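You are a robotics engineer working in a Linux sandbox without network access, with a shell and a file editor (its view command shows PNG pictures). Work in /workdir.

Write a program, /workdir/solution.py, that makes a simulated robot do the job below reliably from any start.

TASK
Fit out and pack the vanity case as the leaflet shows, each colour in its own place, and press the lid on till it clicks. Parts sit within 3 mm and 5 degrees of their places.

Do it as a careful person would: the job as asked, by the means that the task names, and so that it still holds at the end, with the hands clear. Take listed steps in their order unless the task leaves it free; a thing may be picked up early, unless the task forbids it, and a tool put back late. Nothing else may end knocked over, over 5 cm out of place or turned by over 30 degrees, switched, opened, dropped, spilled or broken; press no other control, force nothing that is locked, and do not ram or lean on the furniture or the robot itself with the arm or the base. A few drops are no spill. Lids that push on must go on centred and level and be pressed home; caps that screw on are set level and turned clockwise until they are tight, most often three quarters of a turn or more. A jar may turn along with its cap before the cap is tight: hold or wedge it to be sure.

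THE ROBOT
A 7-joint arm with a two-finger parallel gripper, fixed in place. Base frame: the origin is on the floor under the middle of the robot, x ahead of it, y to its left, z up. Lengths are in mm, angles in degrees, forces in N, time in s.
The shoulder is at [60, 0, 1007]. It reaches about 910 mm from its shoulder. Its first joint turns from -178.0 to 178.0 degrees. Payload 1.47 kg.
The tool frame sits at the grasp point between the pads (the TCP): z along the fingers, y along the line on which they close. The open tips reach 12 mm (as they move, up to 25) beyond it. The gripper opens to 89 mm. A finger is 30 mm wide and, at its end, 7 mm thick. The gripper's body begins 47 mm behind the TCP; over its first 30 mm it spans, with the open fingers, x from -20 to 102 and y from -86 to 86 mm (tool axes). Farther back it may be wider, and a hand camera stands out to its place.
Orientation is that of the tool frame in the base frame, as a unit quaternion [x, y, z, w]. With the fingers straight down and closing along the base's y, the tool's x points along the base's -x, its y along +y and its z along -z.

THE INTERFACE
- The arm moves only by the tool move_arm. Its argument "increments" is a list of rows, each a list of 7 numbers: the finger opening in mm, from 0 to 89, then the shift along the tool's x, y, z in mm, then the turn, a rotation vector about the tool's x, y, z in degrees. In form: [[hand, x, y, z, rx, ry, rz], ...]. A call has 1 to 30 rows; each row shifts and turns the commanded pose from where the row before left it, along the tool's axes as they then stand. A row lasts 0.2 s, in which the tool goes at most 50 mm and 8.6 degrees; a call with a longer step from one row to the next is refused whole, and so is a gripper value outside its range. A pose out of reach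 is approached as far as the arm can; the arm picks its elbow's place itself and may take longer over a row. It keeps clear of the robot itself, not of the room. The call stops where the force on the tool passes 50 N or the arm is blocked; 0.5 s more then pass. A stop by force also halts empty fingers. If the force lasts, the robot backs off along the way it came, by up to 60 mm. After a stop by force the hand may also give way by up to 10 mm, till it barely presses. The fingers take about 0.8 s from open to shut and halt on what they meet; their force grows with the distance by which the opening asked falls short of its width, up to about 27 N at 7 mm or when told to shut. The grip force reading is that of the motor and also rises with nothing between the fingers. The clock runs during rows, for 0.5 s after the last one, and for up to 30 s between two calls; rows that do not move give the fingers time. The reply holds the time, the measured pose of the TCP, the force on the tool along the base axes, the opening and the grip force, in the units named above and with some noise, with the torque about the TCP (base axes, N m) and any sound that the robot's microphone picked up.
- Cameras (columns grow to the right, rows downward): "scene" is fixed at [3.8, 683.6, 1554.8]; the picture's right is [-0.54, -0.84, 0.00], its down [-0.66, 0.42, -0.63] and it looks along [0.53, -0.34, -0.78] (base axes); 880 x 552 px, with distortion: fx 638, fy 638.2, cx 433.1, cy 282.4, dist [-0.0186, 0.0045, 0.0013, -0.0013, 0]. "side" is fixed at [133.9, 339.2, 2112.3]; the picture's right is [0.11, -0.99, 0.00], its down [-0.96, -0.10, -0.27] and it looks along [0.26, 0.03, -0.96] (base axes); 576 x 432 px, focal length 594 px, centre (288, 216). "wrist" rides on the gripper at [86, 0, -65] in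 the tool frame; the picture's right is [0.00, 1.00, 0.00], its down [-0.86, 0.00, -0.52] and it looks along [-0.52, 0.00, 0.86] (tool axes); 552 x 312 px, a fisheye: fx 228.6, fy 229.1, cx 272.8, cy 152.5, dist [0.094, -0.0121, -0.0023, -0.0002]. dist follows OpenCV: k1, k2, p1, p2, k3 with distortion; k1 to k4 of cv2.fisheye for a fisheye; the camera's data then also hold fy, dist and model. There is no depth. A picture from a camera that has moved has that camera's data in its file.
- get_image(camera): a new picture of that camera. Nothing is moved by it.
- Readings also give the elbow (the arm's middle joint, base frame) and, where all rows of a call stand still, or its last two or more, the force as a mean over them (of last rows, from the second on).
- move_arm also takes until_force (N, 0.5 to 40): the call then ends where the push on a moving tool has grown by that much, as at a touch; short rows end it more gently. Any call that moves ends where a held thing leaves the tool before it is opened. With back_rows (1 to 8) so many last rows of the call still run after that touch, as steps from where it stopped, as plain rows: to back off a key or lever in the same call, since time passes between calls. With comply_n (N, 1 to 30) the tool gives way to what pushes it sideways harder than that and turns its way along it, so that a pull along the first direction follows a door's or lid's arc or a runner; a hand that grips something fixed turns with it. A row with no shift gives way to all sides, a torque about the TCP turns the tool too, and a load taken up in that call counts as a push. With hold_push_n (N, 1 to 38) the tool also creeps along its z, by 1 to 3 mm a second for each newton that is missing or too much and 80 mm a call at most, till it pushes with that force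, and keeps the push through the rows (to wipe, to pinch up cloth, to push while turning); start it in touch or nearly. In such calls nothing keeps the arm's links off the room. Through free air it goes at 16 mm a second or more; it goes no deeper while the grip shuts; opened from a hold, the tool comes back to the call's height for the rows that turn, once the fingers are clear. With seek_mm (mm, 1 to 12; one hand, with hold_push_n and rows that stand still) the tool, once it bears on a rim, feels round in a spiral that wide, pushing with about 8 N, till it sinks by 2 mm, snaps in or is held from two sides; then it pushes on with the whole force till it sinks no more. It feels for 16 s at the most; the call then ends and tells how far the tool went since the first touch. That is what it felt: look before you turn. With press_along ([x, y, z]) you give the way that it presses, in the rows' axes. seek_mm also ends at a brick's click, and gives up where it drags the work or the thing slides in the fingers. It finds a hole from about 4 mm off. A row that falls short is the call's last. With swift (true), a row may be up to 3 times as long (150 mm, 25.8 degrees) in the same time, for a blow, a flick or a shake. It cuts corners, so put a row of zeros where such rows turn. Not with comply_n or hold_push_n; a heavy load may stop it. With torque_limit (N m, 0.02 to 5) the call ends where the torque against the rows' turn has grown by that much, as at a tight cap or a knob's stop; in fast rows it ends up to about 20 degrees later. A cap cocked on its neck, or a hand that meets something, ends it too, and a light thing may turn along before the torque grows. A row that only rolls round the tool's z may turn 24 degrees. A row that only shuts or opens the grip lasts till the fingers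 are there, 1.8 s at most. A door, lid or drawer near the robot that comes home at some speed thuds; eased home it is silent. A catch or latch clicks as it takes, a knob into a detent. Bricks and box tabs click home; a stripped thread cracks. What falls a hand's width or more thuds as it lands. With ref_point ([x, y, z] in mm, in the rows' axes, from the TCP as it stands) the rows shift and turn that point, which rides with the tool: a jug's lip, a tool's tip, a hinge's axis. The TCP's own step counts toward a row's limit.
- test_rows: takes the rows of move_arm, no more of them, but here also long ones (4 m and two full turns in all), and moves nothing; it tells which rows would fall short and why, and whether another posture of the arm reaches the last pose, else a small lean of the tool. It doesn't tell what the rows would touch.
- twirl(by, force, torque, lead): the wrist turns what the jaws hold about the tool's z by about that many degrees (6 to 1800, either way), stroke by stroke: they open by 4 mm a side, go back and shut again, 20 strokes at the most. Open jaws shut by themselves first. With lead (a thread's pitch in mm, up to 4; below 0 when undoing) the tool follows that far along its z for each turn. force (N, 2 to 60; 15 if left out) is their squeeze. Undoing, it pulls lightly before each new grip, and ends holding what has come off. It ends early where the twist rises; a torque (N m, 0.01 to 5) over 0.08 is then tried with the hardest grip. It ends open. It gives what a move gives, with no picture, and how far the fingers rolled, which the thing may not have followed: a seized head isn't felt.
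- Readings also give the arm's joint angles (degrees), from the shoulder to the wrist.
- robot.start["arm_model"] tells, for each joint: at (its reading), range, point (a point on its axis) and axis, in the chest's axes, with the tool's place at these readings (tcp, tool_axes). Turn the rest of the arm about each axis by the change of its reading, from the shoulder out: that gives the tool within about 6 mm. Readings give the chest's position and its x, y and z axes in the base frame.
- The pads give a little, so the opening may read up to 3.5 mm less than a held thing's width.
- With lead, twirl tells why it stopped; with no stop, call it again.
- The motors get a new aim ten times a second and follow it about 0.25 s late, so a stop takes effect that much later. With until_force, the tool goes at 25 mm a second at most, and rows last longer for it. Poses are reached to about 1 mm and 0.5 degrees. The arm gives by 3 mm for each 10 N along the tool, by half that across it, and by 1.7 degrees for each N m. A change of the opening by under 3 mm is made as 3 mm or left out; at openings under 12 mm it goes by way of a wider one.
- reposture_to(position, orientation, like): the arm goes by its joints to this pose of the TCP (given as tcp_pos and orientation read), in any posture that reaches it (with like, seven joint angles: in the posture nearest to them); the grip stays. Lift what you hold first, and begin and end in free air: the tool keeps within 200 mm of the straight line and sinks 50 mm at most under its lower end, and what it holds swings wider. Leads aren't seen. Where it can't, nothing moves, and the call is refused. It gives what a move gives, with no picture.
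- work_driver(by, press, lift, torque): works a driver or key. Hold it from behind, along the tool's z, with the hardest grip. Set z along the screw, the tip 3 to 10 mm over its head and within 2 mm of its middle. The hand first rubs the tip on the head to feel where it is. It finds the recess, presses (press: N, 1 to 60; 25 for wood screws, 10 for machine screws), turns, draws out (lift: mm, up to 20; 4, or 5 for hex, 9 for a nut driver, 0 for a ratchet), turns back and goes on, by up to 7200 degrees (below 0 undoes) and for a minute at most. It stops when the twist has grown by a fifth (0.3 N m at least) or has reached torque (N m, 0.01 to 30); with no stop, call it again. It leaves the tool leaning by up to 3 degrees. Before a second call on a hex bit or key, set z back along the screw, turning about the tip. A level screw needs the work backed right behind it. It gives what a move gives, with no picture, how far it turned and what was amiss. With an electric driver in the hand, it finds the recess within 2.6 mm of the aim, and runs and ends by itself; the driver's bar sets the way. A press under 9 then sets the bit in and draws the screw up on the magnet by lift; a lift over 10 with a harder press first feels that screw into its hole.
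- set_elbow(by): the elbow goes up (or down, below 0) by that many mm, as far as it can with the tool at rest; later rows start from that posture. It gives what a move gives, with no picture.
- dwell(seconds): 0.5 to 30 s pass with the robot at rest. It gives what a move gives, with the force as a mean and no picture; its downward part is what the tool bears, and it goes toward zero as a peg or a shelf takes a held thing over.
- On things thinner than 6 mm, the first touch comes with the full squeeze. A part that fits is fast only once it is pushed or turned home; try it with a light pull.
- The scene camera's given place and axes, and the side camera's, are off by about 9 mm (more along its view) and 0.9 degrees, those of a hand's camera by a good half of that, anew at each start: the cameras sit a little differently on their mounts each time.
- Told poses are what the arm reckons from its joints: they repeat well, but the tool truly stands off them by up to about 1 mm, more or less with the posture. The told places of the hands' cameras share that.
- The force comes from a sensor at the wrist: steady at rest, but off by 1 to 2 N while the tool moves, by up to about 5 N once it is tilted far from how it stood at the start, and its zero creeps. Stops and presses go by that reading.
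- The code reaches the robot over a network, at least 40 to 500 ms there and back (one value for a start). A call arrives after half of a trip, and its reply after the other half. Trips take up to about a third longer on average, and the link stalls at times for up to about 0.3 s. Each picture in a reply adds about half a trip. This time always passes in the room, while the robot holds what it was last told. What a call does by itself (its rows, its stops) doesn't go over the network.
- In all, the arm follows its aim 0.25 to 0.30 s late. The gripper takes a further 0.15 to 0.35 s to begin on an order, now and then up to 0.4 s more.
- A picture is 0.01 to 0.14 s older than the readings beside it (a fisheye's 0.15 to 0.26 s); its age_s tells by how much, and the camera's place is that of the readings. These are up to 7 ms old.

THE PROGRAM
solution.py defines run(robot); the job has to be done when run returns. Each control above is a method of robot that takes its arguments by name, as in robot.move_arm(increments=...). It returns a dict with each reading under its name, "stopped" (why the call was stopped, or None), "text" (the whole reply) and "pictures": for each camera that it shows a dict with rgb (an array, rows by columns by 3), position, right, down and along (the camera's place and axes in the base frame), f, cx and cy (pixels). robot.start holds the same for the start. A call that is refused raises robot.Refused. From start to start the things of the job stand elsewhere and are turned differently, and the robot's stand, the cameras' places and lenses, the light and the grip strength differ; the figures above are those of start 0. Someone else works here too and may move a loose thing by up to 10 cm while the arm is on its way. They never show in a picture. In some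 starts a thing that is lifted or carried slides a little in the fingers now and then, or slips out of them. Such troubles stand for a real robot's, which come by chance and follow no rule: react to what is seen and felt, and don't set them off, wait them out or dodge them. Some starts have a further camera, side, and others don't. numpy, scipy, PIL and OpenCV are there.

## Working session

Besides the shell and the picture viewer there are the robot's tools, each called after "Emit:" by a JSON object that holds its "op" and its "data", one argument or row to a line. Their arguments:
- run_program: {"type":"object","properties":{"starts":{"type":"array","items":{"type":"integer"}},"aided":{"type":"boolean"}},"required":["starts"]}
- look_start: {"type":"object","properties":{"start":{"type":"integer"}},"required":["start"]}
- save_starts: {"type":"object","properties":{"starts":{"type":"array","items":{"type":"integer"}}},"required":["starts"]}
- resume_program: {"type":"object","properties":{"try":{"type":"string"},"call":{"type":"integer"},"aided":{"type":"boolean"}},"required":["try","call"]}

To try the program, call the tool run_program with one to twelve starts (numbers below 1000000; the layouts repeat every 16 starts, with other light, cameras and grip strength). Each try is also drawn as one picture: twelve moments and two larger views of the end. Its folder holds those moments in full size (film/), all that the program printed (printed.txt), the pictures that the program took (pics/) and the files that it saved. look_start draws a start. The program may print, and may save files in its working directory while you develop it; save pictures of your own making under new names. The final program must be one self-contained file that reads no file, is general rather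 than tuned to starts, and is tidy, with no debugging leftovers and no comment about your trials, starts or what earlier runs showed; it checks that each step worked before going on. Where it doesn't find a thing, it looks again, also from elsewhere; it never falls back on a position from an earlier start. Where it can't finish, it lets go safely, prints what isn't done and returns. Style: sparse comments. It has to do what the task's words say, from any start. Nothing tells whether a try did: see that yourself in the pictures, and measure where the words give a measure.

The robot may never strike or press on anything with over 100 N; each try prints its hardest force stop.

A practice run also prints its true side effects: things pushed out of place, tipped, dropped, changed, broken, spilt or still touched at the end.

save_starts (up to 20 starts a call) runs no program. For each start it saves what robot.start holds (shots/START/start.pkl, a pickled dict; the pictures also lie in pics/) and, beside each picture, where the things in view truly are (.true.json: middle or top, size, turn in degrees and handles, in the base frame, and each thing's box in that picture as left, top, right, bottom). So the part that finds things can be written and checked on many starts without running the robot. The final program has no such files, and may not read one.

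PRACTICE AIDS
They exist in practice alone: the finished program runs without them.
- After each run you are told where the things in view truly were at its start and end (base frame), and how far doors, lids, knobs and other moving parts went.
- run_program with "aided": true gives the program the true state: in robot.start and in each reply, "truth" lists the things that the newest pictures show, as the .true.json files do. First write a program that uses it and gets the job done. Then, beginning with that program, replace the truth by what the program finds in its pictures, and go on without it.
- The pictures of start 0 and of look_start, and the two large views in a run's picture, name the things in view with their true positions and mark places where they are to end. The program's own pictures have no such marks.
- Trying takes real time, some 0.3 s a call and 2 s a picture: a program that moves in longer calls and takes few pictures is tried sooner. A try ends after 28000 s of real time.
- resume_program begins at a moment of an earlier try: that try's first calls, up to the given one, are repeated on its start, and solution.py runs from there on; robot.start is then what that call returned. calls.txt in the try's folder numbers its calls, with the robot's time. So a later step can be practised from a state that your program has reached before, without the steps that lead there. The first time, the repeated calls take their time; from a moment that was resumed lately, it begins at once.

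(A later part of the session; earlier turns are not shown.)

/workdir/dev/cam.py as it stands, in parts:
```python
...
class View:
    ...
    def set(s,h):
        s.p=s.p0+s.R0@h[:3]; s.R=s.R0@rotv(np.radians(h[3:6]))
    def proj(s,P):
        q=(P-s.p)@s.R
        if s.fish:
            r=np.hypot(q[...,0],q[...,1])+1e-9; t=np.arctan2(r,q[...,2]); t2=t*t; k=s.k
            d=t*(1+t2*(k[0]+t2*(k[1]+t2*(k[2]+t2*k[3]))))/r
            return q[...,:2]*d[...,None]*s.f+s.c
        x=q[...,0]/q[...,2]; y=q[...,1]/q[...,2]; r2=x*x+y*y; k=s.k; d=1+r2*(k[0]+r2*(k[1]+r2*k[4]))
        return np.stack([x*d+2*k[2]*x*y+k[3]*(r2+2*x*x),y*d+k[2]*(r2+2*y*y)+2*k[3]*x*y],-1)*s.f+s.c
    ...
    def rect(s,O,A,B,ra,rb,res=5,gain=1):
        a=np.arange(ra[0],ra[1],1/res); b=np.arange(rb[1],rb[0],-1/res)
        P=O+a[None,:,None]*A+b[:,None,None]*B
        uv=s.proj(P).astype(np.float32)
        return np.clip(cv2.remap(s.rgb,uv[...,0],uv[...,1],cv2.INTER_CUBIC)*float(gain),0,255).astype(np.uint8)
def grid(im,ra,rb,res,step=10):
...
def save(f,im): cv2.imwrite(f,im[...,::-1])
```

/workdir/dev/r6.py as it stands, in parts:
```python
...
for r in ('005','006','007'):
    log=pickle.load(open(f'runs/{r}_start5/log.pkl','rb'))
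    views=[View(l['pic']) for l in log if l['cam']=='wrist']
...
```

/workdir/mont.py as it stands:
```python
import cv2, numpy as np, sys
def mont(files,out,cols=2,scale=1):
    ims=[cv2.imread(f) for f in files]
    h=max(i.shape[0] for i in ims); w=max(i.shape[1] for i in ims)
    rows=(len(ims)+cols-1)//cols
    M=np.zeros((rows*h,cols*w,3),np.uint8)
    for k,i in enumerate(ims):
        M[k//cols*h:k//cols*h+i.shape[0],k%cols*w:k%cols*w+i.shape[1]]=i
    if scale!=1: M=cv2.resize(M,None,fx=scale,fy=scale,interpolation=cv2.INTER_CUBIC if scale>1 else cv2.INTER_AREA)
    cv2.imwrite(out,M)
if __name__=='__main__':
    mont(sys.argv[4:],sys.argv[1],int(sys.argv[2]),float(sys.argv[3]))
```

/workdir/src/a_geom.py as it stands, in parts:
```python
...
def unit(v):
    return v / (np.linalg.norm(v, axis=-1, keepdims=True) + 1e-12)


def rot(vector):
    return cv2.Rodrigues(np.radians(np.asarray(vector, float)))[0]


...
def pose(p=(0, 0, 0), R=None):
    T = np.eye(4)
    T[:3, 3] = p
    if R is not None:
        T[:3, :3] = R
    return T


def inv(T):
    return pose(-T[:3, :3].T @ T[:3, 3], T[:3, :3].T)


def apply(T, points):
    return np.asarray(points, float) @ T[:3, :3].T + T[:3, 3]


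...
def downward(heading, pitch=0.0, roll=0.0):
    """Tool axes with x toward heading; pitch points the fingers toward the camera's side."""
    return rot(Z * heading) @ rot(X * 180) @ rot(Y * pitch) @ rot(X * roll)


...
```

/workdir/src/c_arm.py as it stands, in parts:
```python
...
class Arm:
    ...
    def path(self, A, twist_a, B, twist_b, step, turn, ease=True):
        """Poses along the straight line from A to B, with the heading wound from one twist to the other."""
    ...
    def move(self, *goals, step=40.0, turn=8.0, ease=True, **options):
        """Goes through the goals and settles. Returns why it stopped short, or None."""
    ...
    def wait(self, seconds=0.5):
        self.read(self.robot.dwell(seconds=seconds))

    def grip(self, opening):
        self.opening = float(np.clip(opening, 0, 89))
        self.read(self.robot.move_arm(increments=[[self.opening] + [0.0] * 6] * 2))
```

Emit:
{"op": "run_program", "data": {
  "starts": [16,17,19,20,21,22,23,24],
  "aided": true
}}

```text
start 16: the program ran to its end; ended at 51 s after 28 calls; force stops 0; side effects: none; picture: runs/009_start16/film.png
truly, at the start (base frame, mm): long divider middle [549.0, 336.0, 778.0], turned -45.0 degrees; short divider middle [465.0, 363.0, 778.0], turned -45.0 degrees; short divider middle [576.0, 253.0, 778.0], turned -45.0 degrees; red mini polish bottle middle [344.0, 457.0, 785.0], turned -35.0 degrees; purple mini polish bottle middle [301.0, 584.0, 785.0], turned 46.0 degrees; teal mini polish bottle middle [366.0, 559.0, 785.0], turned 15.0 degrees; green travel pot middle [465.0, 283.0, 782.0], turned -152.0 degrees; blue travel pot middle [235.0, 503.0, 782.0], turned 58.0 degrees; yellow travel pot middle [402.0, 337.0,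 782.0], turned 87.0 degrees; lift-out tray middle [473.0, 617.0, 775.0], turned -45.0 degrees; black square lipstick middle [648.0, 131.0, 768.0], turned -47.0 degrees; orange square lipstick middle [688.0, 210.0, 768.0], turned 3.0 degrees; silver square lipstick middle [582.0, 109.0, 750.0], turned -61.0 degrees; bronzer compact middle [742.0, 56.0, 766.0], turned 39.0 degrees; vanity case lid middle [829.0, 261.0, 793.0], turned -45.0 degrees
truly, at the end (base frame, mm): long divider middle [549.0, 336.0, 778.0], turned -45.0 degrees; short divider middle [465.0, 363.0, 778.0], turned -45.0 degrees; short divider middle [576.0, 253.0, 778.0], turned -45.0 degrees; red mini polish bottle middle [344.0, 457.0, 785.0], turned -35.0 degrees; purple mini polish bottle middle [301.0, 584.0, 785.0], turned 46.0 degrees; teal mini polish bottle middle [366.0, 559.0, 785.0], turned 15.0 degrees; green travel pot middle [465.0, 283.0, 782.0], turned -152.0 degrees; blue travel pot middle [235.0, 503.0, 782.0], turned 58.0 degrees; yellow travel pot middle [402.0, 337.0, 782.0], turned 87.0 degrees; lift-out tray middle [473.0, 617.0, 775.0], turned -45.0 degrees; black square lipstick middle [648.0, 131.0, 768.0], turned -47.0 degrees; orange square lipstick middle [688.0, 210.0, 768.0], turned 3.0 degrees; silver square lipstick middle [582.0, 109.0, 750.0], turned -61.0 degrees; bronzer compact middle [742.0, 56.0, 766.0], turned 39.0 degrees; vanity case lid middle [829.0, 261.0, 793.0], turned -45.0 degrees; vanity case work board middle [591.0, 379.0, 755.0], turned -45.0 degrees
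clock 50.5

start 17: the program ran to its end; ended at 57 s after 32 calls; force stops 0; side effects: none; picture: runs/009_start17/film.png
truly, at the start (base frame, mm): long divider middle [513.0, 301.0, 778.0], turned -45.0 degrees; short divider middle [430.0, 328.0, 778.0], turned -45.0 degrees; short divider middle [540.0, 218.0, 778.0], turned -45.0 degrees; red mini polish bottle middle [313.0, 480.0, 785.0], turned 38.0 degrees; purple mini polish bottle middle [406.0, 423.0, 785.0], turned 133.0 degrees; teal mini polish bottle middle [266.0, 554.0, 785.0], turned 176.0 degrees; green travel pot middle [330.0, 393.0, 782.0], turned -45.0 degrees; blue travel pot middle [214.0, 481.0, 782.0], turned -15.0 degrees; yellow travel pot middle [280.0, 443.0, 782.0], turned -45.0 degrees; lift-out tray middle [438.0, 582.0, 775.0], turned -45.0 degrees; black square lipstick middle [428.0, 257.0, 768.0], turned 149.0 degrees; orange square lipstick middle [657.0, 206.0, 768.0], turned -43.0 degrees; silver square lipstick middle [602.0, 83.0, 768.0], turned 35.0 degrees; bronzer compact middle [780.0, 28.0, 759.0], turned 52.0 degrees; vanity case lid middle [794.0, 225.0, 793.0], turned -45.0 degrees
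truly, at the end (base frame, mm): long divider middle [513.0, 301.0, 778.0], turned -45.0 degrees; short divider middle [430.0, 328.0, 778.0], turned -45.0 degrees; short divider middle [540.0, 218.0, 778.0], turned -45.0 degrees; red mini polish bottle middle [313.0, 480.0, 785.0], turned 38.0 degrees; purple mini polish bottle middle [406.0, 423.0, 785.0], turned 133.0 degrees; teal mini polish bottle middle [266.0, 554.0, 785.0], turned 176.0 degrees; green travel pot middle [330.0, 393.0, 782.0], turned -45.0 degrees; blue travel pot middle [214.0, 481.0, 782.0], turned -15.0 degrees; yellow travel pot middle [280.0, 443.0, 782.0], turned -45.0 degrees; lift-out tray middle [438.0, 582.0, 775.0], turned -45.0 degrees; black square lipstick middle [428.0, 257.0, 768.0], turned 149.0 degrees; orange square lipstick middle [657.0, 206.0, 768.0], turned -43.0 degrees; silver square lipstick middle [602.0, 83.0, 768.0], turned 35.0 degrees; bronzer compact middle [780.0, 28.0, 759.0], turned 52.0 degrees; vanity case lid middle [794.0, 225.0, 793.0], turned -45.0 degrees
clock 56.4

start 19: the program ran to its end; ended at 64 s after 36 calls; force stops 0; side effects: none; picture: runs/009_start19/film.png
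truly, at the start (base frame, mm): long divider middle [513.0, 230.0, 778.0], turned -45.0 degrees; short divider middle [430.0, 257.0, 778.0], turned -45.0 degrees; short divider middle [540.0, 147.0, 778.0], turned -45.0 degrees; red mini polish bottle middle [380.0, 262.0, 785.0], turned 143.0 degrees; purple mini polish bottle middle [330.0, 347.0, 785.0], turned 34.0 degrees; teal mini polish bottle middle [284.0, 474.0, 785.0], turned -45.0 degrees; green travel pot middle [345.0, 451.0, 782.0], turned 62.0 degrees; blue travel pot middle [176.0, 473.0, 760.0], turned -132.0 degrees; yellow travel pot middle [284.0, 313.0, 782.0], turned -67.0 degrees; lift-out tray middle [438.0, 511.0, 775.0], turned -45.0 degrees; black square lipstick middle [684.0, -75.0, 768.0], turned 168.0 degrees; orange square lipstick middle [541.0, 59.0, 768.0], turned -127.0 degrees; silver square lipstick middle [409.0, 192.0, 768.0], turned -73.0 degrees; bronzer compact middle [773.0, -42.0, 761.0], turned -56.0 degrees; vanity case lid middle [794.0, 155.0, 793.0], turned -45.0 degrees; vanity case work board middle [556.0, 273.0, 755.0], turned -45.0 degrees
truly, at the end (base frame, mm): long divider middle [513.0, 230.0, 778.0], turned -45.0 degrees; short divider middle [430.0, 257.0, 778.0], turned -45.0 degrees; short divider middle [540.0, 147.0, 778.0], turned -45.0 degrees; red mini polish bottle middle [380.0, 262.0, 785.0], turned 143.0 degrees; purple mini polish bottle middle [330.0, 347.0, 785.0], turned 34.0 degrees; teal mini polish bottle middle [284.0, 474.0, 785.0], turned -45.0 degrees; green travel pot middle [345.0, 451.0, 782.0], turned 62.0 degrees; blue travel pot middle [176.0, 473.0, 760.0], turned -132.0 degrees; yellow travel pot middle [284.0,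 313.0, 782.0], turned -67.0 degrees; lift-out tray middle [438.0, 511.0, 775.0], turned -45.0 degrees; black square lipstick middle [684.0, -75.0, 768.0], turned 168.0 degrees; orange square lipstick middle [541.0, 59.0, 768.0], turned -127.0 degrees; silver square lipstick middle [409.0, 192.0, 768.0], turned -73.0 degrees; bronzer compact middle [773.0, -42.0, 761.0], turned -56.0 degrees; vanity case lid middle [794.0, 155.0, 793.0], turned -45.0 degrees; vanity case work board middle [556.0, 273.0, 755.0], turned -45.0 degrees
clock 64.0

start 20: the program ran to its end; ended at 70 s after 36 calls; force stops 0; side effects: none; picture: runs/009_start20/film.png
truly, at the start (base frame, mm): long divider middle [513.0, 301.0, 778.0], turned -45.0 degrees; short divider middle [430.0, 328.0, 778.0], turned -45.0 degrees; short divider middle [540.0, 218.0, 778.0], turned -45.0 degrees; red mini polish bottle middle [345.0, 522.0, 785.0], turned -73.0 degrees; purple mini polish bottle middle [421.0, 443.0, 785.0], turned -101.0 degrees; teal mini polish bottle middle [280.0, 569.0, 785.0], turned -89.0 degrees; green travel pot middle [298.0, 365.0, 782.0], turned 165.0 degrees; blue travel pot middle [168.0, 537.0, 759.0], turned -137.0 degrees; yellow travel pot middle [280.0, 443.0, 782.0], turned -45.0 degrees; lift-out tray middle [438.0, 582.0, 775.0], turned -45.0 degrees; black square lipstick middle [442.0, 272.0, 768.0], turned -47.0 degrees; orange square lipstick middle [519.0, 146.0, 768.0], turned -172.0 degrees; silver square lipstick middle [713.0, 154.0, 768.0], turned 140.0 degrees; bronzer compact middle [651.0, -13.0, 760.0], turned 176.0 degrees; vanity case lid middle [794.0, 226.0, 793.0], turned -45.0 degrees
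truly, at the end (base frame, mm): long divider middle [513.0, 301.0, 778.0], turned -45.0 degrees; short divider middle [430.0, 328.0, 778.0], turned -45.0 degrees; short divider middle [540.0, 218.0, 778.0], turned -45.0 degrees; red mini polish bottle middle [345.0, 522.0, 785.0], turned -73.0 degrees; purple mini polish bottle middle [421.0, 443.0, 785.0], turned -101.0 degrees; teal mini polish bottle middle [280.0, 569.0, 785.0], turned -89.0 degrees; green travel pot middle [298.0, 365.0, 782.0], turned 165.0 degrees; blue travel pot middle [168.0, 537.0, 759.0], turned -137.0 degrees; yellow travel pot middle [280.0, 443.0, 782.0], turned -45.0 degrees; lift-out tray middle [438.0, 582.0, 775.0], turned -45.0 degrees; black square lipstick middle [442.0, 272.0, 768.0], turned -47.0 degrees; orange square lipstick middle [519.0, 146.0, 768.0], turned -172.0 degrees; silver square lipstick middle [713.0, 154.0, 768.0], turned 140.0 degrees; bronzer compact middle [651.0, -13.0, 760.0], turned 176.0 degrees; vanity case lid middle [794.0, 226.0, 793.0], turned -45.0 degrees; vanity case work board middle [556.0, 344.0, 755.0], turned -45.0 degrees
clock 69.4

start 21: the program ran to its end; ended at 62 s after 33 calls; force stops 0; side effects: none; picture: runs/009_start21/film.png
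truly, at the start (base frame, mm): long divider middle [443.0, 160.0, 778.0], turned -45.0 degrees; short divider middle [359.0, 187.0, 778.0], turned -45.0 degrees; short divider middle [470.0, 76.0, 778.0], turned -45.0 degrees; red mini polish bottle middle [293.0, 184.0, 785.0], turned 39.0 degrees; purple mini polish bottle middle [357.0, 97.0, 785.0], turned 31.0 degrees; teal mini polish bottle middle [298.0, 337.0, 785.0], turned 38.0 degrees; green travel pot middle [259.0, 252.0, 782.0], turned -45.0 degrees; blue travel pot middle [332.0, 266.0, 782.0], turned 127.0 degrees; yellow travel pot middle [209.0, 301.0, 782.0], turned -45.0 degrees; lift-out tray middle [367.0, 441.0, 775.0], turned -45.0 degrees; black square lipstick middle [481.0, -42.0, 766.0], turned 61.0 degrees; orange square lipstick middle [612.0, 25.0, 768.0], turned -43.0 degrees; silver square lipstick middle [554.0, -62.0, 768.0], turned 74.0 degrees; bronzer compact middle [594.0, -144.0, 766.0], turned -68.0 degrees; vanity case lid middle [762.0, 41.0, 793.0], turned -37.0 degrees; vanity case work board middle [485.0, 202.0, 755.0], turned -45.0 degrees
truly, at the end (base frame, mm): long divider middle [443.0, 160.0, 778.0], turned -45.0 degrees; short divider middle [359.0, 187.0, 778.0], turned -45.0 degrees; short divider middle [470.0, 76.0, 778.0], turned -45.0 degrees; red mini polish bottle middle [293.0, 184.0, 785.0], turned 39.0 degrees; purple mini polish bottle middle [357.0, 97.0, 785.0], turned 31.0 degrees; teal mini polish bottle middle [298.0, 337.0, 785.0], turned 38.0 degrees; green travel pot middle [259.0, 252.0, 782.0], turned -45.0 degrees; blue travel pot middle [332.0, 266.0, 782.0], turned 127.0 degrees; yellow travel pot middle [209.0, 301.0, 782.0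], turned -45.0 degrees; lift-out tray middle [367.0, 441.0, 775.0], turned -45.0 degrees; black square lipstick middle [481.0, -42.0, 766.0], turned 61.0 degrees; orange square lipstick middle [612.0, 25.0, 768.0], turned -43.0 degrees; silver square lipstick middle [554.0, -62.0, 768.0], turned 74.0 degrees; bronzer compact middle [594.0, -144.0, 766.0], turned -68.0 degrees; vanity case lid middle [762.0, 41.0, 793.0], turned -37.0 degrees; vanity case work board middle [485.0, 202.0, 755.0], turned -45.0 degrees
clock 61.4

start 22: the program ran to its end; ended at 64 s after 36 calls; force stops 0; side effects: none; picture: runs/009_start22/film.png
truly, at the start (base frame, mm): long divider middle [372.0, 230.0, 778.0], turned -45.0 degrees; short divider middle [289.0, 257.0, 778.0], turned -45.0 degrees; short divider middle [399.0, 147.0, 778.0], turned -45.0 degrees; red mini polish bottle middle [20.0, 407.0, 767.0], turned -92.0 degrees; purple mini polish bottle middle [100.0, 373.0, 785.0], turned -167.0 degrees; teal mini polish bottle middle [186.0, 415.0, 785.0], turned 164.0 degrees; green travel pot middle [219.0, 264.0, 782.0], turned -46.0 degrees; blue travel pot middle [44.0, 483.0, 759.0], turned -136.0 degrees; yellow travel pot middle [296.0, 172.0, 782.0], turned -18.0 degrees; lift-out tray middle [296.0, 511.0, 775.0], turned -45.0 degrees; black square lipstick middle [356.0, 106.0, 768.0], turned -145.0 degrees; orange square lipstick middle [548.0, 52.0, 768.0], turned 65.0 degrees; silver square lipstick middle [541.0, -134.0, 750.0], turned 136.0 degrees; bronzer compact middle [597.0, -9.0, 766.0], turned -160.0 degrees; vanity case lid middle [752.0, 123.0, 789.0], turned -133.0 degrees; vanity case middle [457.0, 315.0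, 793.0], turned -45.0 degrees
truly, at the end (base frame, mm): long divider middle [372.0, 230.0, 778.0], turned -45.0 degrees; short divider middle [289.0, 257.0, 778.0], turned -45.0 degrees; short divider middle [399.0, 147.0, 778.0], turned -45.0 degrees; red mini polish bottle middle [20.0, 407.0, 767.0], turned -92.0 degrees; purple mini polish bottle middle [100.0, 373.0, 785.0], turned -167.0 degrees; teal mini polish bottle middle [186.0, 415.0, 785.0], turned 164.0 degrees; green travel pot middle [219.0, 264.0, 782.0], turned -46.0 degrees; blue travel pot middle [44.0, 483.0, 759.0], turned -136.0 degrees; yellow travel pot middle [296.0, 172.0, 782.0], turned -18.0 degrees; lift-out tray middle [296.0, 511.0, 775.0], turned -45.0 degrees; black square lipstick middle [356.0, 106.0, 768.0], turned -145.0 degrees; orange square lipstick middle [548.0, 52.0, 768.0], turned 65.0 degrees; silver square lipstick middle [541.0, -134.0, 750.0], turned 136.0 degrees; bronzer compact middle [597.0, -9.0, 766.0], turned -160.0 degrees; vanity case lid middle [752.0, 123.0, 789.0], turned -133.0 degrees; vanity case middle [457.0, 315.0, 793.0], turned -45.0 degrees
clock 63.5

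start 23: the program ran to its end; ended at 75 s after 36 calls; force stops 0; side effects: none; picture: runs/009_start23/film.png
truly, at the start (base frame, mm): long divider middle [549.0, 195.0, 778.0], turned -45.0 degrees; short divider middle [465.0, 222.0, 778.0], turned -45.0 degrees; short divider middle [576.0, 112.0, 778.0], turned -45.0 degrees; red mini polish bottle middle [431.0, 135.0, 767.0], turned 121.0 degrees; purple mini polish bottle middle [354.0, 368.0, 785.0], turned 134.0 degrees; teal mini polish bottle middle [313.0, 472.0, 785.0], turned -85.0 degrees; green travel pot middle [452.0, 293.0, 782.0], turned 134.0 degrees; blue travel pot middle [197.0, 415.0, 760.0], turned -133.0 degrees; yellow travel pot middle [366.0, 286.0, 782.0], turned -69.0 degrees; lift-out tray middle [473.0, 476.0, 775.0], turned -45.0 degrees; black square lipstick middle [624.0, -80.0, 750.0], turned 135.0 degrees; orange square lipstick middle [738.0, -147.0, 764.0], turned -40.0 degrees; silver square lipstick middle [727.0, 44.0, 768.0], turned 109.0 degrees; bronzer compact middle [781.0, -86.0, 766.0], turned -13.0 degrees; vanity case lid middle [829.0, 119.0, 793.0], turned -45.0 degrees; vanity case middle [634.0, 280.0, 793.0], turned -45.0 degrees
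truly, at the end (base frame, mm): long divider middle [549.0, 195.0, 778.0], turned -45.0 degrees; short divider middle [465.0, 222.0, 778.0], turned -45.0 degrees; short divider middle [576.0, 112.0, 778.0], turned -45.0 degrees; red mini polish bottle middle [431.0, 135.0, 767.0], turned 121.0 degrees; purple mini polish bottle middle [354.0, 368.0, 785.0], turned 134.0 degrees; teal mini polish bottle middle [313.0, 472.0, 785.0], turned -85.0 degrees; green travel pot middle [452.0, 293.0, 782.0], turned 134.0 degrees; blue travel pot middle [197.0, 415.0, 760.0], turned -133.0 degrees; yellow travel pot middle [366.0, 286.0, 782.0], turned -69.0 degrees; lift-out tray middle [473.0, 476.0, 775.0], turned -45.0 degrees; black square lipstick middle [624.0, -80.0, 750.0], turned 135.0 degrees; orange square lipstick middle [738.0, -147.0, 764.0], turned -40.0 degrees; silver square lipstick middle [727.0, 44.0, 768.0], turned 109.0 degrees; bronzer compact middle [781.0, -86.0, 766.0], turned -13.0 degrees; vanity case lid middle [829.0, 119.0, 793.0], turned -45.0 degrees; vanity case work board middle [591.0, 237.0, 755.0], turned -45.0 degrees
clock 74.0

start 24: the program ran to its end; ended at 73 s after 37 calls; force stops 0; side effects: none; picture: runs/009_start24/film.png
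truly, at the start (base frame, mm): long divider middle [549.0, 266.0, 778.0], turned -45.0 degrees; short divider middle [465.0, 293.0, 778.0], turned -45.0 degrees; short divider middle [576.0, 182.0, 778.0], turned -45.0 degrees; red mini polish bottle middle [378.0, 495.0, 785.0], turned 165.0 degrees; purple mini polish bottle middle [586.0, 544.0, 785.0], turned -76.0 degrees; teal mini polish bottle middle [391.0, 309.0, 785.0], turned -150.0 degrees; green travel pot middle [365.0, 358.0, 782.0], turned -45.0 degrees; blue travel pot middle [189.0, 481.0, 759.0], turned -137.0 degrees; yellow travel pot middle [300.0, 515.0, 782.0], turned 106.0 degrees; lift-out tray middle [427.0, 595.0, 775.0], turned 136.0 degrees; black square lipstick middle [800.0, 69.0, 768.0], turned 127.0 degrees; orange square lipstick middle [748.0, -2.0, 768.0], turned -53.0 degrees; silver square lipstick middle [733.0, 199.0, 768.0], turned 7.0 degrees; bronzer compact middle [634.0, 32.0, 766.0], turned 96.0 degrees; vanity case lid middle [899.0, 176.0, 790.0], turned 42.0 degrees; vanity case middle [634.0, 351.0, 793.0], turned -45.0 degrees
truly, at the end (base frame, mm): long divider middle [549.0, 266.0, 778.0], turned -45.0 degrees; short divider middle [465.0, 293.0, 778.0], turned -45.0 degrees; short divider middle [576.0, 182.0, 778.0], turned -45.0 degrees; red mini polish bottle middle [378.0, 495.0, 785.0], turned 165.0 degrees; purple mini polish bottle middle [586.0, 544.0, 785.0], turned -76.0 degrees; teal mini polish bottle middle [391.0, 309.0, 785.0], turned -150.0 degrees; green travel pot middle [365.0, 358.0, 782.0], turned -45.0 degrees; blue travel pot middle [189.0, 481.0, 759.0], turned -137.0 degrees; yellow travel pot middle [300.0, 515.0, 782.0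], turned 106.0 degrees; lift-out tray middle [427.0, 595.0, 775.0], turned 136.0 degrees; black square lipstick middle [800.0, 69.0, 768.0], turned 127.0 degrees; orange square lipstick middle [748.0, -2.0, 768.0], turned -53.0 degrees; silver square lipstick middle [733.0, 199.0, 768.0], turned 7.0 degrees; bronzer compact middle [634.0, 32.0, 766.0], turned 96.0 degrees; vanity case lid middle [899.0, 176.0, 790.0], turned 42.0 degrees; vanity case middle [634.0, 351.0, 793.0], turned -45.0 degrees
vanity case lid [251.12698372  33.84776311 252.        ] out of reach -18 [ -5.  75.  53.  23. -24.  75. -60.] [-10.1  -2.4  -5.2]
vanity case lid [371.12698372  33.84776311 252.        ] None 7 [ -4.  66.  30.  39. -27.  48.  -1.] [ 0.4 -1.   0.4]
clock 72.8
```

```bash
cd /workdir; python3 mont.py v/a.png 3 1.1 $(ls runs/009_start20/pics/*wrist.png | sed -n '2,16p')
```

```text
(no output)
```

View /workdir/v/a.png

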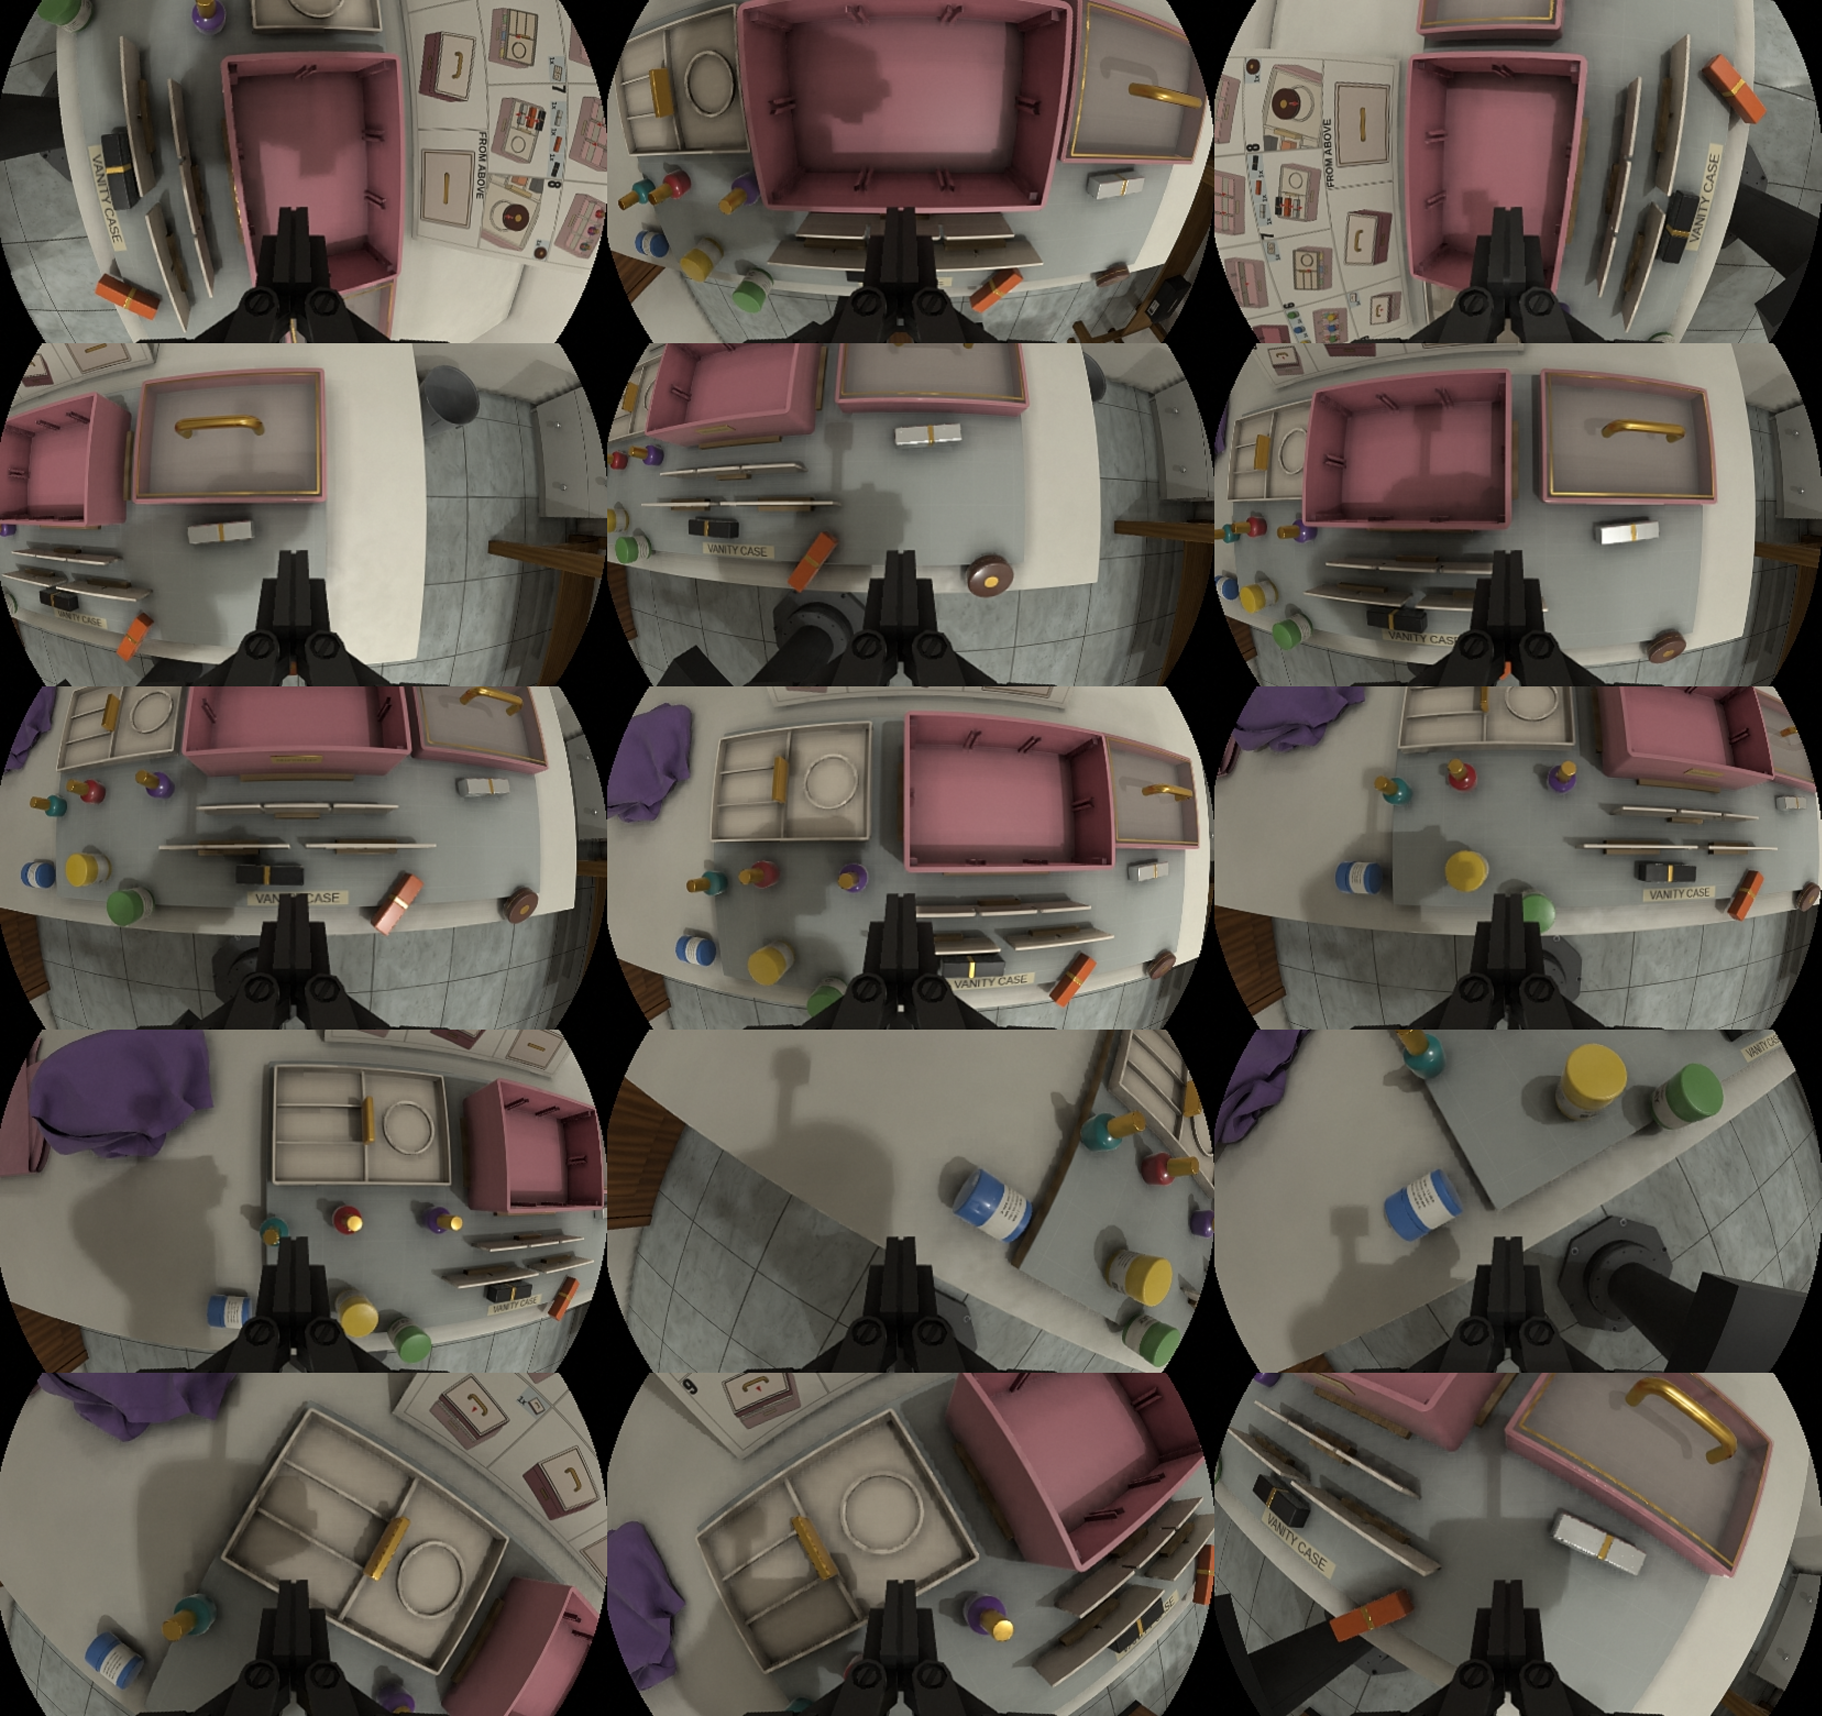

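```bash
cd /workdir; cat > dev/hull.py <<'E'

import pickle
def run(robot):
    arm = Arm(robot)
    log = []
    def pic(tag, cam='scene'):
        q = robot.get_image(camera=cam)
        log.append(dict(tag=tag, pic=q['pictures'][cam], cam=cam, T=arm.T, width=arm.width))
    sc = robot.start['pictures']['scene']
    r, d, a = [unit(np.array(sc[k])) for k in ('right','down','along')]
    p = np.array(sc['position']) + 500*a - 60*r
    z = -r
    arm.move(pose([300,400,1150], downward(60)))
    x = unit(-d - z*(z@-d))
    for spin, opening in ((0,89),(90,89),(90,45),(90,20),(90,0)):
        R = np.column_stack([x, np.cross(z,x), z]) @ rot(Z*spin)
        print(arm.move(pose(p, R)), np.round(arm.reply['joint angles']))
        arm.grip(opening); arm.wait(); pic(str(spin)); pic(str(spin),'wrist')
    arm.move(pose([400,400,1050], downward(45)))
    C = pose([549,336,758], rot(Z*-45)) @ pose([0,120,0])
    def at(u,v,z,h,pitch=0,**kw):
        T = pose(apply(C,[u,v,z]), downward(-45+h,pitch))
        why = arm.move(T, **kw)
        return why
    at(0,-30,160,0)
    arm.grip(20)
    for tip in (66,60,55,50,45,40,35,30,25,20):
        at(0,-25,tip+25,0)
        why = at(0,-62,tip+25,0,step=2,until_force=3)
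        print(tip, why and why[:20], apply(inv(C),arm.T[:3,3]).round(1), (C[:3,:3].T@arm.force).round(1), arm.width)
        at(0,-25,tip+25,0)
    at(0,-30,160,0)
    pickle.dump(log, open('log.pkl','wb'))
E
cat src/a_geom.py src/c_arm.py dev/hull.py > solution.py
```

```text
(no output)
```

Emit:
{"op": "run_program", "data": {
  "starts": [0],
  "aided": true
}}

```text
start 0: the program ran to its end; ended at 121 s after 70 calls; force stops 0; side effects: none; picture: runs/010_start0/film.png
truly, at the start (base frame, mm): long divider middle [549.0, 336.0, 778.0], turned -45.0 degrees; short divider middle [465.0, 363.0, 778.0], turned -45.0 degrees; short divider middle [576.0, 253.0, 778.0], turned -45.0 degrees; red mini polish bottle middle [344.0, 457.0, 785.0], turned -35.0 degrees; purple mini polish bottle middle [301.0, 584.0, 785.0], turned 46.0 degrees; teal mini polish bottle middle [366.0, 559.0, 785.0], turned 15.0 degrees; green travel pot middle [465.0, 283.0, 782.0], turned -152.0 degrees; blue travel pot middle [235.0, 503.0, 782.0], turned 58.0 degrees; yellow travel pot middle [402.0, 337.0, 782.0], turned 87.0 degrees; lift-out tray middle [473.0, 617.0, 775.0], turned -45.0 degrees; black square lipstick middle [648.0, 131.0, 768.0], turned -47.0 degrees; orange square lipstick middle [688.0, 210.0, 768.0], turned 3.0 degrees; silver square lipstick middle [582.0, 109.0, 750.0], turned -61.0 degrees; bronzer compact middle [742.0, 56.0, 766.0], turned 39.0 degrees; vanity case lid middle [829.0, 261.0, 793.0], turned -45.0 degrees
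truly, at the end (base frame, mm): long divider middle [549.0, 336.0, 778.0], turned -45.0 degrees; short divider middle [465.0, 363.0, 778.0], turned -45.0 degrees; short divider middle [576.0, 253.0, 778.0], turned -45.0 degrees; red mini polish bottle middle [344.0, 457.0, 785.0], turned -35.0 degrees; purple mini polish bottle middle [301.0, 584.0, 785.0], turned 46.0 degrees; teal mini polish bottle middle [366.0, 559.0, 785.0], turned 15.0 degrees; green travel pot middle [465.0, 283.0, 782.0], turned -152.0 degrees; blue travel pot middle [235.0, 503.0, 782.0], turned 58.0 degrees; yellow travel pot middle [402.0, 337.0, 782.0], turned 87.0 degrees; lift-out tray middle [473.0, 617.0, 775.0], turned -45.0 degrees; black square lipstick middle [648.0, 131.0, 768.0], turned -47.0 degrees; orange square lipstick middle [688.0, 210.0, 768.0], turned 3.0 degrees; silver square lipstick middle [582.0, 109.0, 750.0], turned -61.0 degrees; bronzer compact middle [742.0, 56.0, 766.0], turned 39.0 degrees; vanity case lid middle [829.0, 261.0, 793.0], turned -45.0 degrees; vanity case middle [633.0, 421.0, 793.0], turned -45.0 degrees
None [-36. -46.  84. 132. -12. -45. 106.]
None [-39. -19. 106. 132.  12. -45. 150.]
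None [-39. -19. 105. 132.  13. -44. 150.]
None [-40. -20. 106. 132.  13. -45. 151.]
None [-39. -19. 105. 132.  14. -44. 150.]
66 stopped in row 19: t [  0.1 -54.4  94. ] [-0.4  0.8  3.3] 20.0
60 stopped in row 15: t [ -0.4 -47.1  85.6] [-0.4  1.7  0.3] 20.0
55 stopped in row 15: t [ -0.1 -47.1  80. ] [-0.6  2.1 -0.3] 19.6
50 stopped in row 15: t [ -0.4 -47.   75. ] [-1.2  2.1 -0.3] 19.6
45 stopped in row 15: t [ -0.8 -46.7  70.1] [-0.7  1.8 -0.2] 19.6
40 stopped in row 16: t [  0.1 -47.   65.1] [-0.8  1.6  0. ] 19.6
35 stopped in row 16: t [  0.1 -46.9  60.4] [-1.3  1.8 -0.3] 19.6
30 stopped in row 16: t [  0.4 -47.   55.1] [-0.6  2.1  0.2] 19.6
25 stopped in row 13: t [ -0.1 -43.1  50.5] [-0.4  1.   0.5] 20.0
20 stopped in row 11: t [  0.4 -38.5  45.6] [-0.7  1.7  1.5] 20.0
```

```bash
cd /workdir; cat > dev/r7.py <<'E'
import sys; sys.path.insert(0,'dev')
from cam import *
log=pickle.load(open('runs/010_start0/log.pkl','rb'))
L=[l for l in log if l['cam']=='scene']
out=[]
for i,l in enumerate(L):
    v=View(l['pic']); T=l['T']
    A=T[:3,0] if i==0 else T[:3,1]
    if i in (0,1,3): out.append(grid(v.rect(T[:3,3],A,-T[:3,2],(-110,130),(-40,260),2.6,2.2),(-110,130),(-40,260),2.6,20))
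save('v/a.png',np.hstack(out))
E
python3 dev/r7.py; grep -A16 "== silver" runs/007_start5/printed.txt | cut -c1-200 | tail -9
```

```text
   TRUE silver square lipstick [-52.9 -43.8 122.2] 0.0 1 [869.0, 890.0]
go t 425.9 at [-51.6 -44.7  97.2] err [ 0.4 -0.7 11.2] [ 0.28  0.38 -0.18] F [-0.  -0.1  0.5] M [-0.02 -0.04  0.01] g 20.0 25.9 [106  46 -84 122  53  65  40] {'stopped in row 6': 'the force on the too
dwell t 427.4 at [-52.  -44.3  97.2] err [-0.  -0.3 11.2] [ 0.28  0.38 -0.13] F [-0.4 -0.1  0.6] M [-0.03 -0.07  0.01] g 20.0 25.7 [106  46 -84 122  53  65  40] 
   TRUE silver square lipstick [-52.9 -43.8  79.2] 0.0 1 [826.0, 847.0]
grip t 429.9 at [-52.  -44.3  97.2] err [0. 0. 0.] [ 0.11 -0.04 -0.  ] F [-0.2  0.2  0.2] M [-0.01 -0.04  0.01] g 28.0 0.1 [106  46 -84 122  53  65  40] 
   TRUE silver square lipstick [-51.5 -43.8  76.2] 0.0 0 [824.0, 844.0]
go t 432.1 at [-52.6 -43.7 160.2] err [-0.6  0.3  0.2] [ 0.    0.   -0.13] F [-0.5  0.1  0.7] M [-0.02 -0.06  0.  ] g 28.0 0.0 [110  43 -92 118  46  72  44] 
   TRUE silver square lipstick [-51.5 -43.8  76.2] 0.0 0 [824.0, 844.0]
===== compact
```

View /workdir/v/a.png

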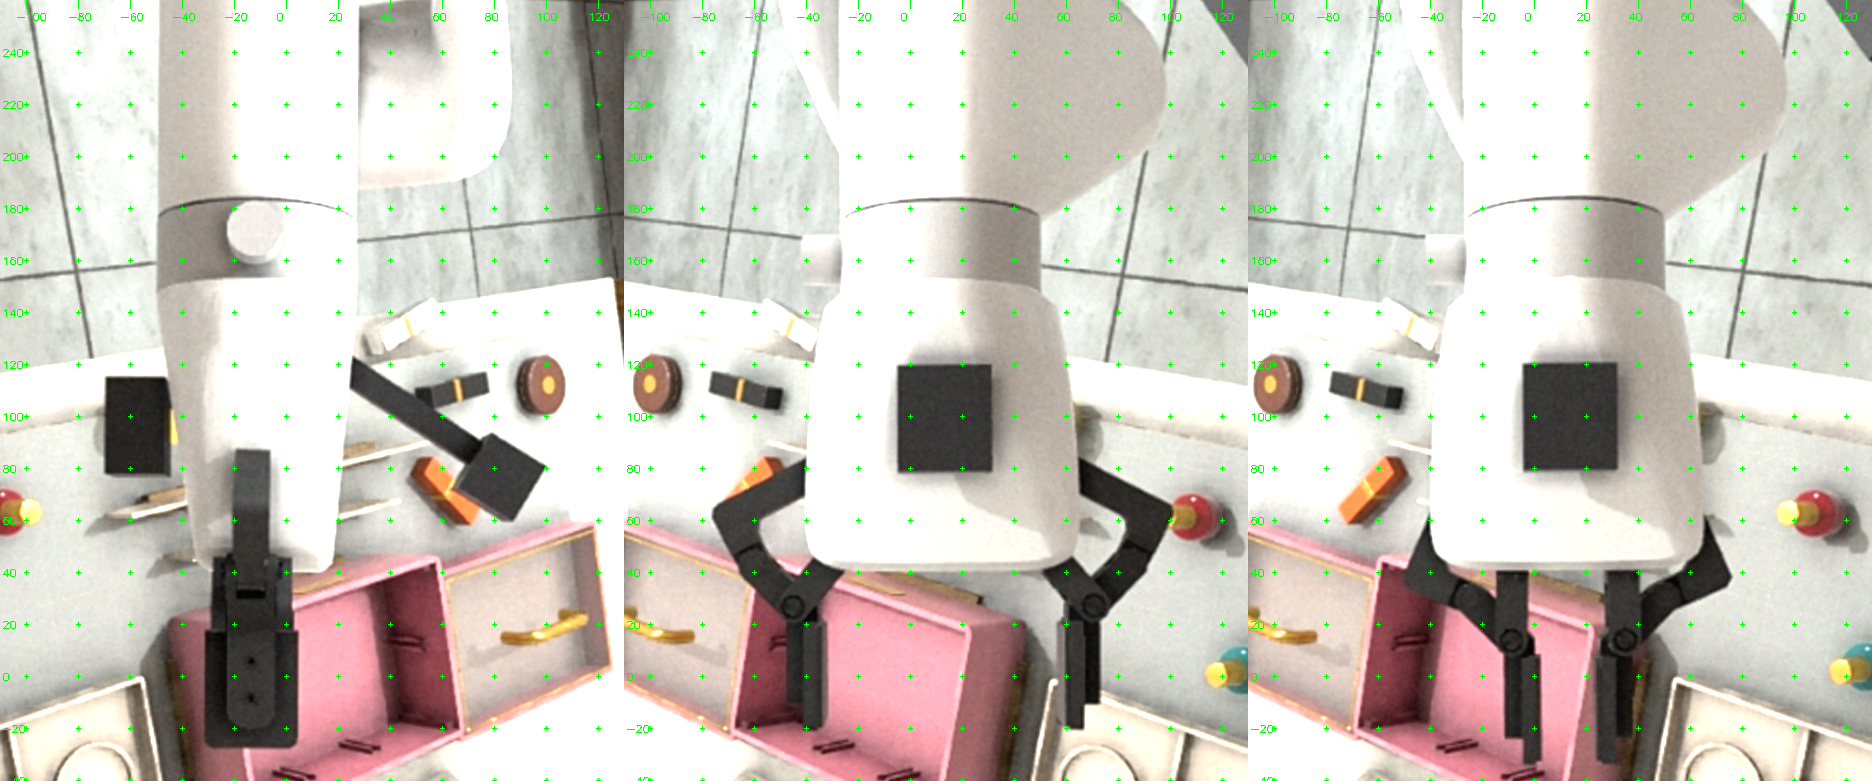

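```bash
cd /workdir; cat > dev/r8.py <<'E'
import sys; sys.path.insert(0,'dev')
from cam import *
x=np.array([6.0,3.0,1.2,-.5,-.3,.05])
L=[]
for r in ('004','007'):
    L+=[l for l in pickle.load(open(f'runs/{r}_start5/log.pkl','rb')) if l['cam']=='wrist']
V=[View(l['pic']) for l in L]
for v in V: v.set(x)
def best(name,n,lo,hi,size,res):
    c=[]
    for l,v in zip(L,V):
        for t in (l['truth'] or []):
            if name in t['name']:
                P=np.array(t['centre']); d=P-v.p; D=np.linalg.norm(d); el=np.degrees(np.arccos(-d[2]/D)); uv=v.proj(P)
                if lo<=el<=hi and 40<uv[0]<510 and 30<uv[1]<270 and (uv[1]<170 or abs(uv[0]-273)>130): c.append((D,len(c),v,P,el))
    c.sort(); o=[]
    for D,_,v,P,el in c[:n]:
        d=(P-v.p)/D; A=np.cross(d,[0,0,1]); A/=np.linalg.norm(A); B=np.cross(A,d)
        im=grid(v.rect(P,A,B,(-size,size),(-size,size),res,1.5),(-size,size),(-size,size),res); cv2.putText(im,f'{el:.0f} {D:.0f}',(30,440),0,0.6,(255,255,0)); o.append(im)
    return o
a=best('red mini',1,50,80,45,5)+best('teal',1,30,50,45,5)+best('blue',1,50,80,45,5)+best('yellow',1,30,50,45,5)
b=best('compact',1,45,80,45,5)+best('compact',1,0,30,45,5)+best('orange',1,0,30,45,5)+best('silver',1,0,35,45,5)
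save('v/a.png',np.vstack([np.hstack(a),np.hstack(b)]))
E
python3 dev/r8.py
```

```text
(no output)
```

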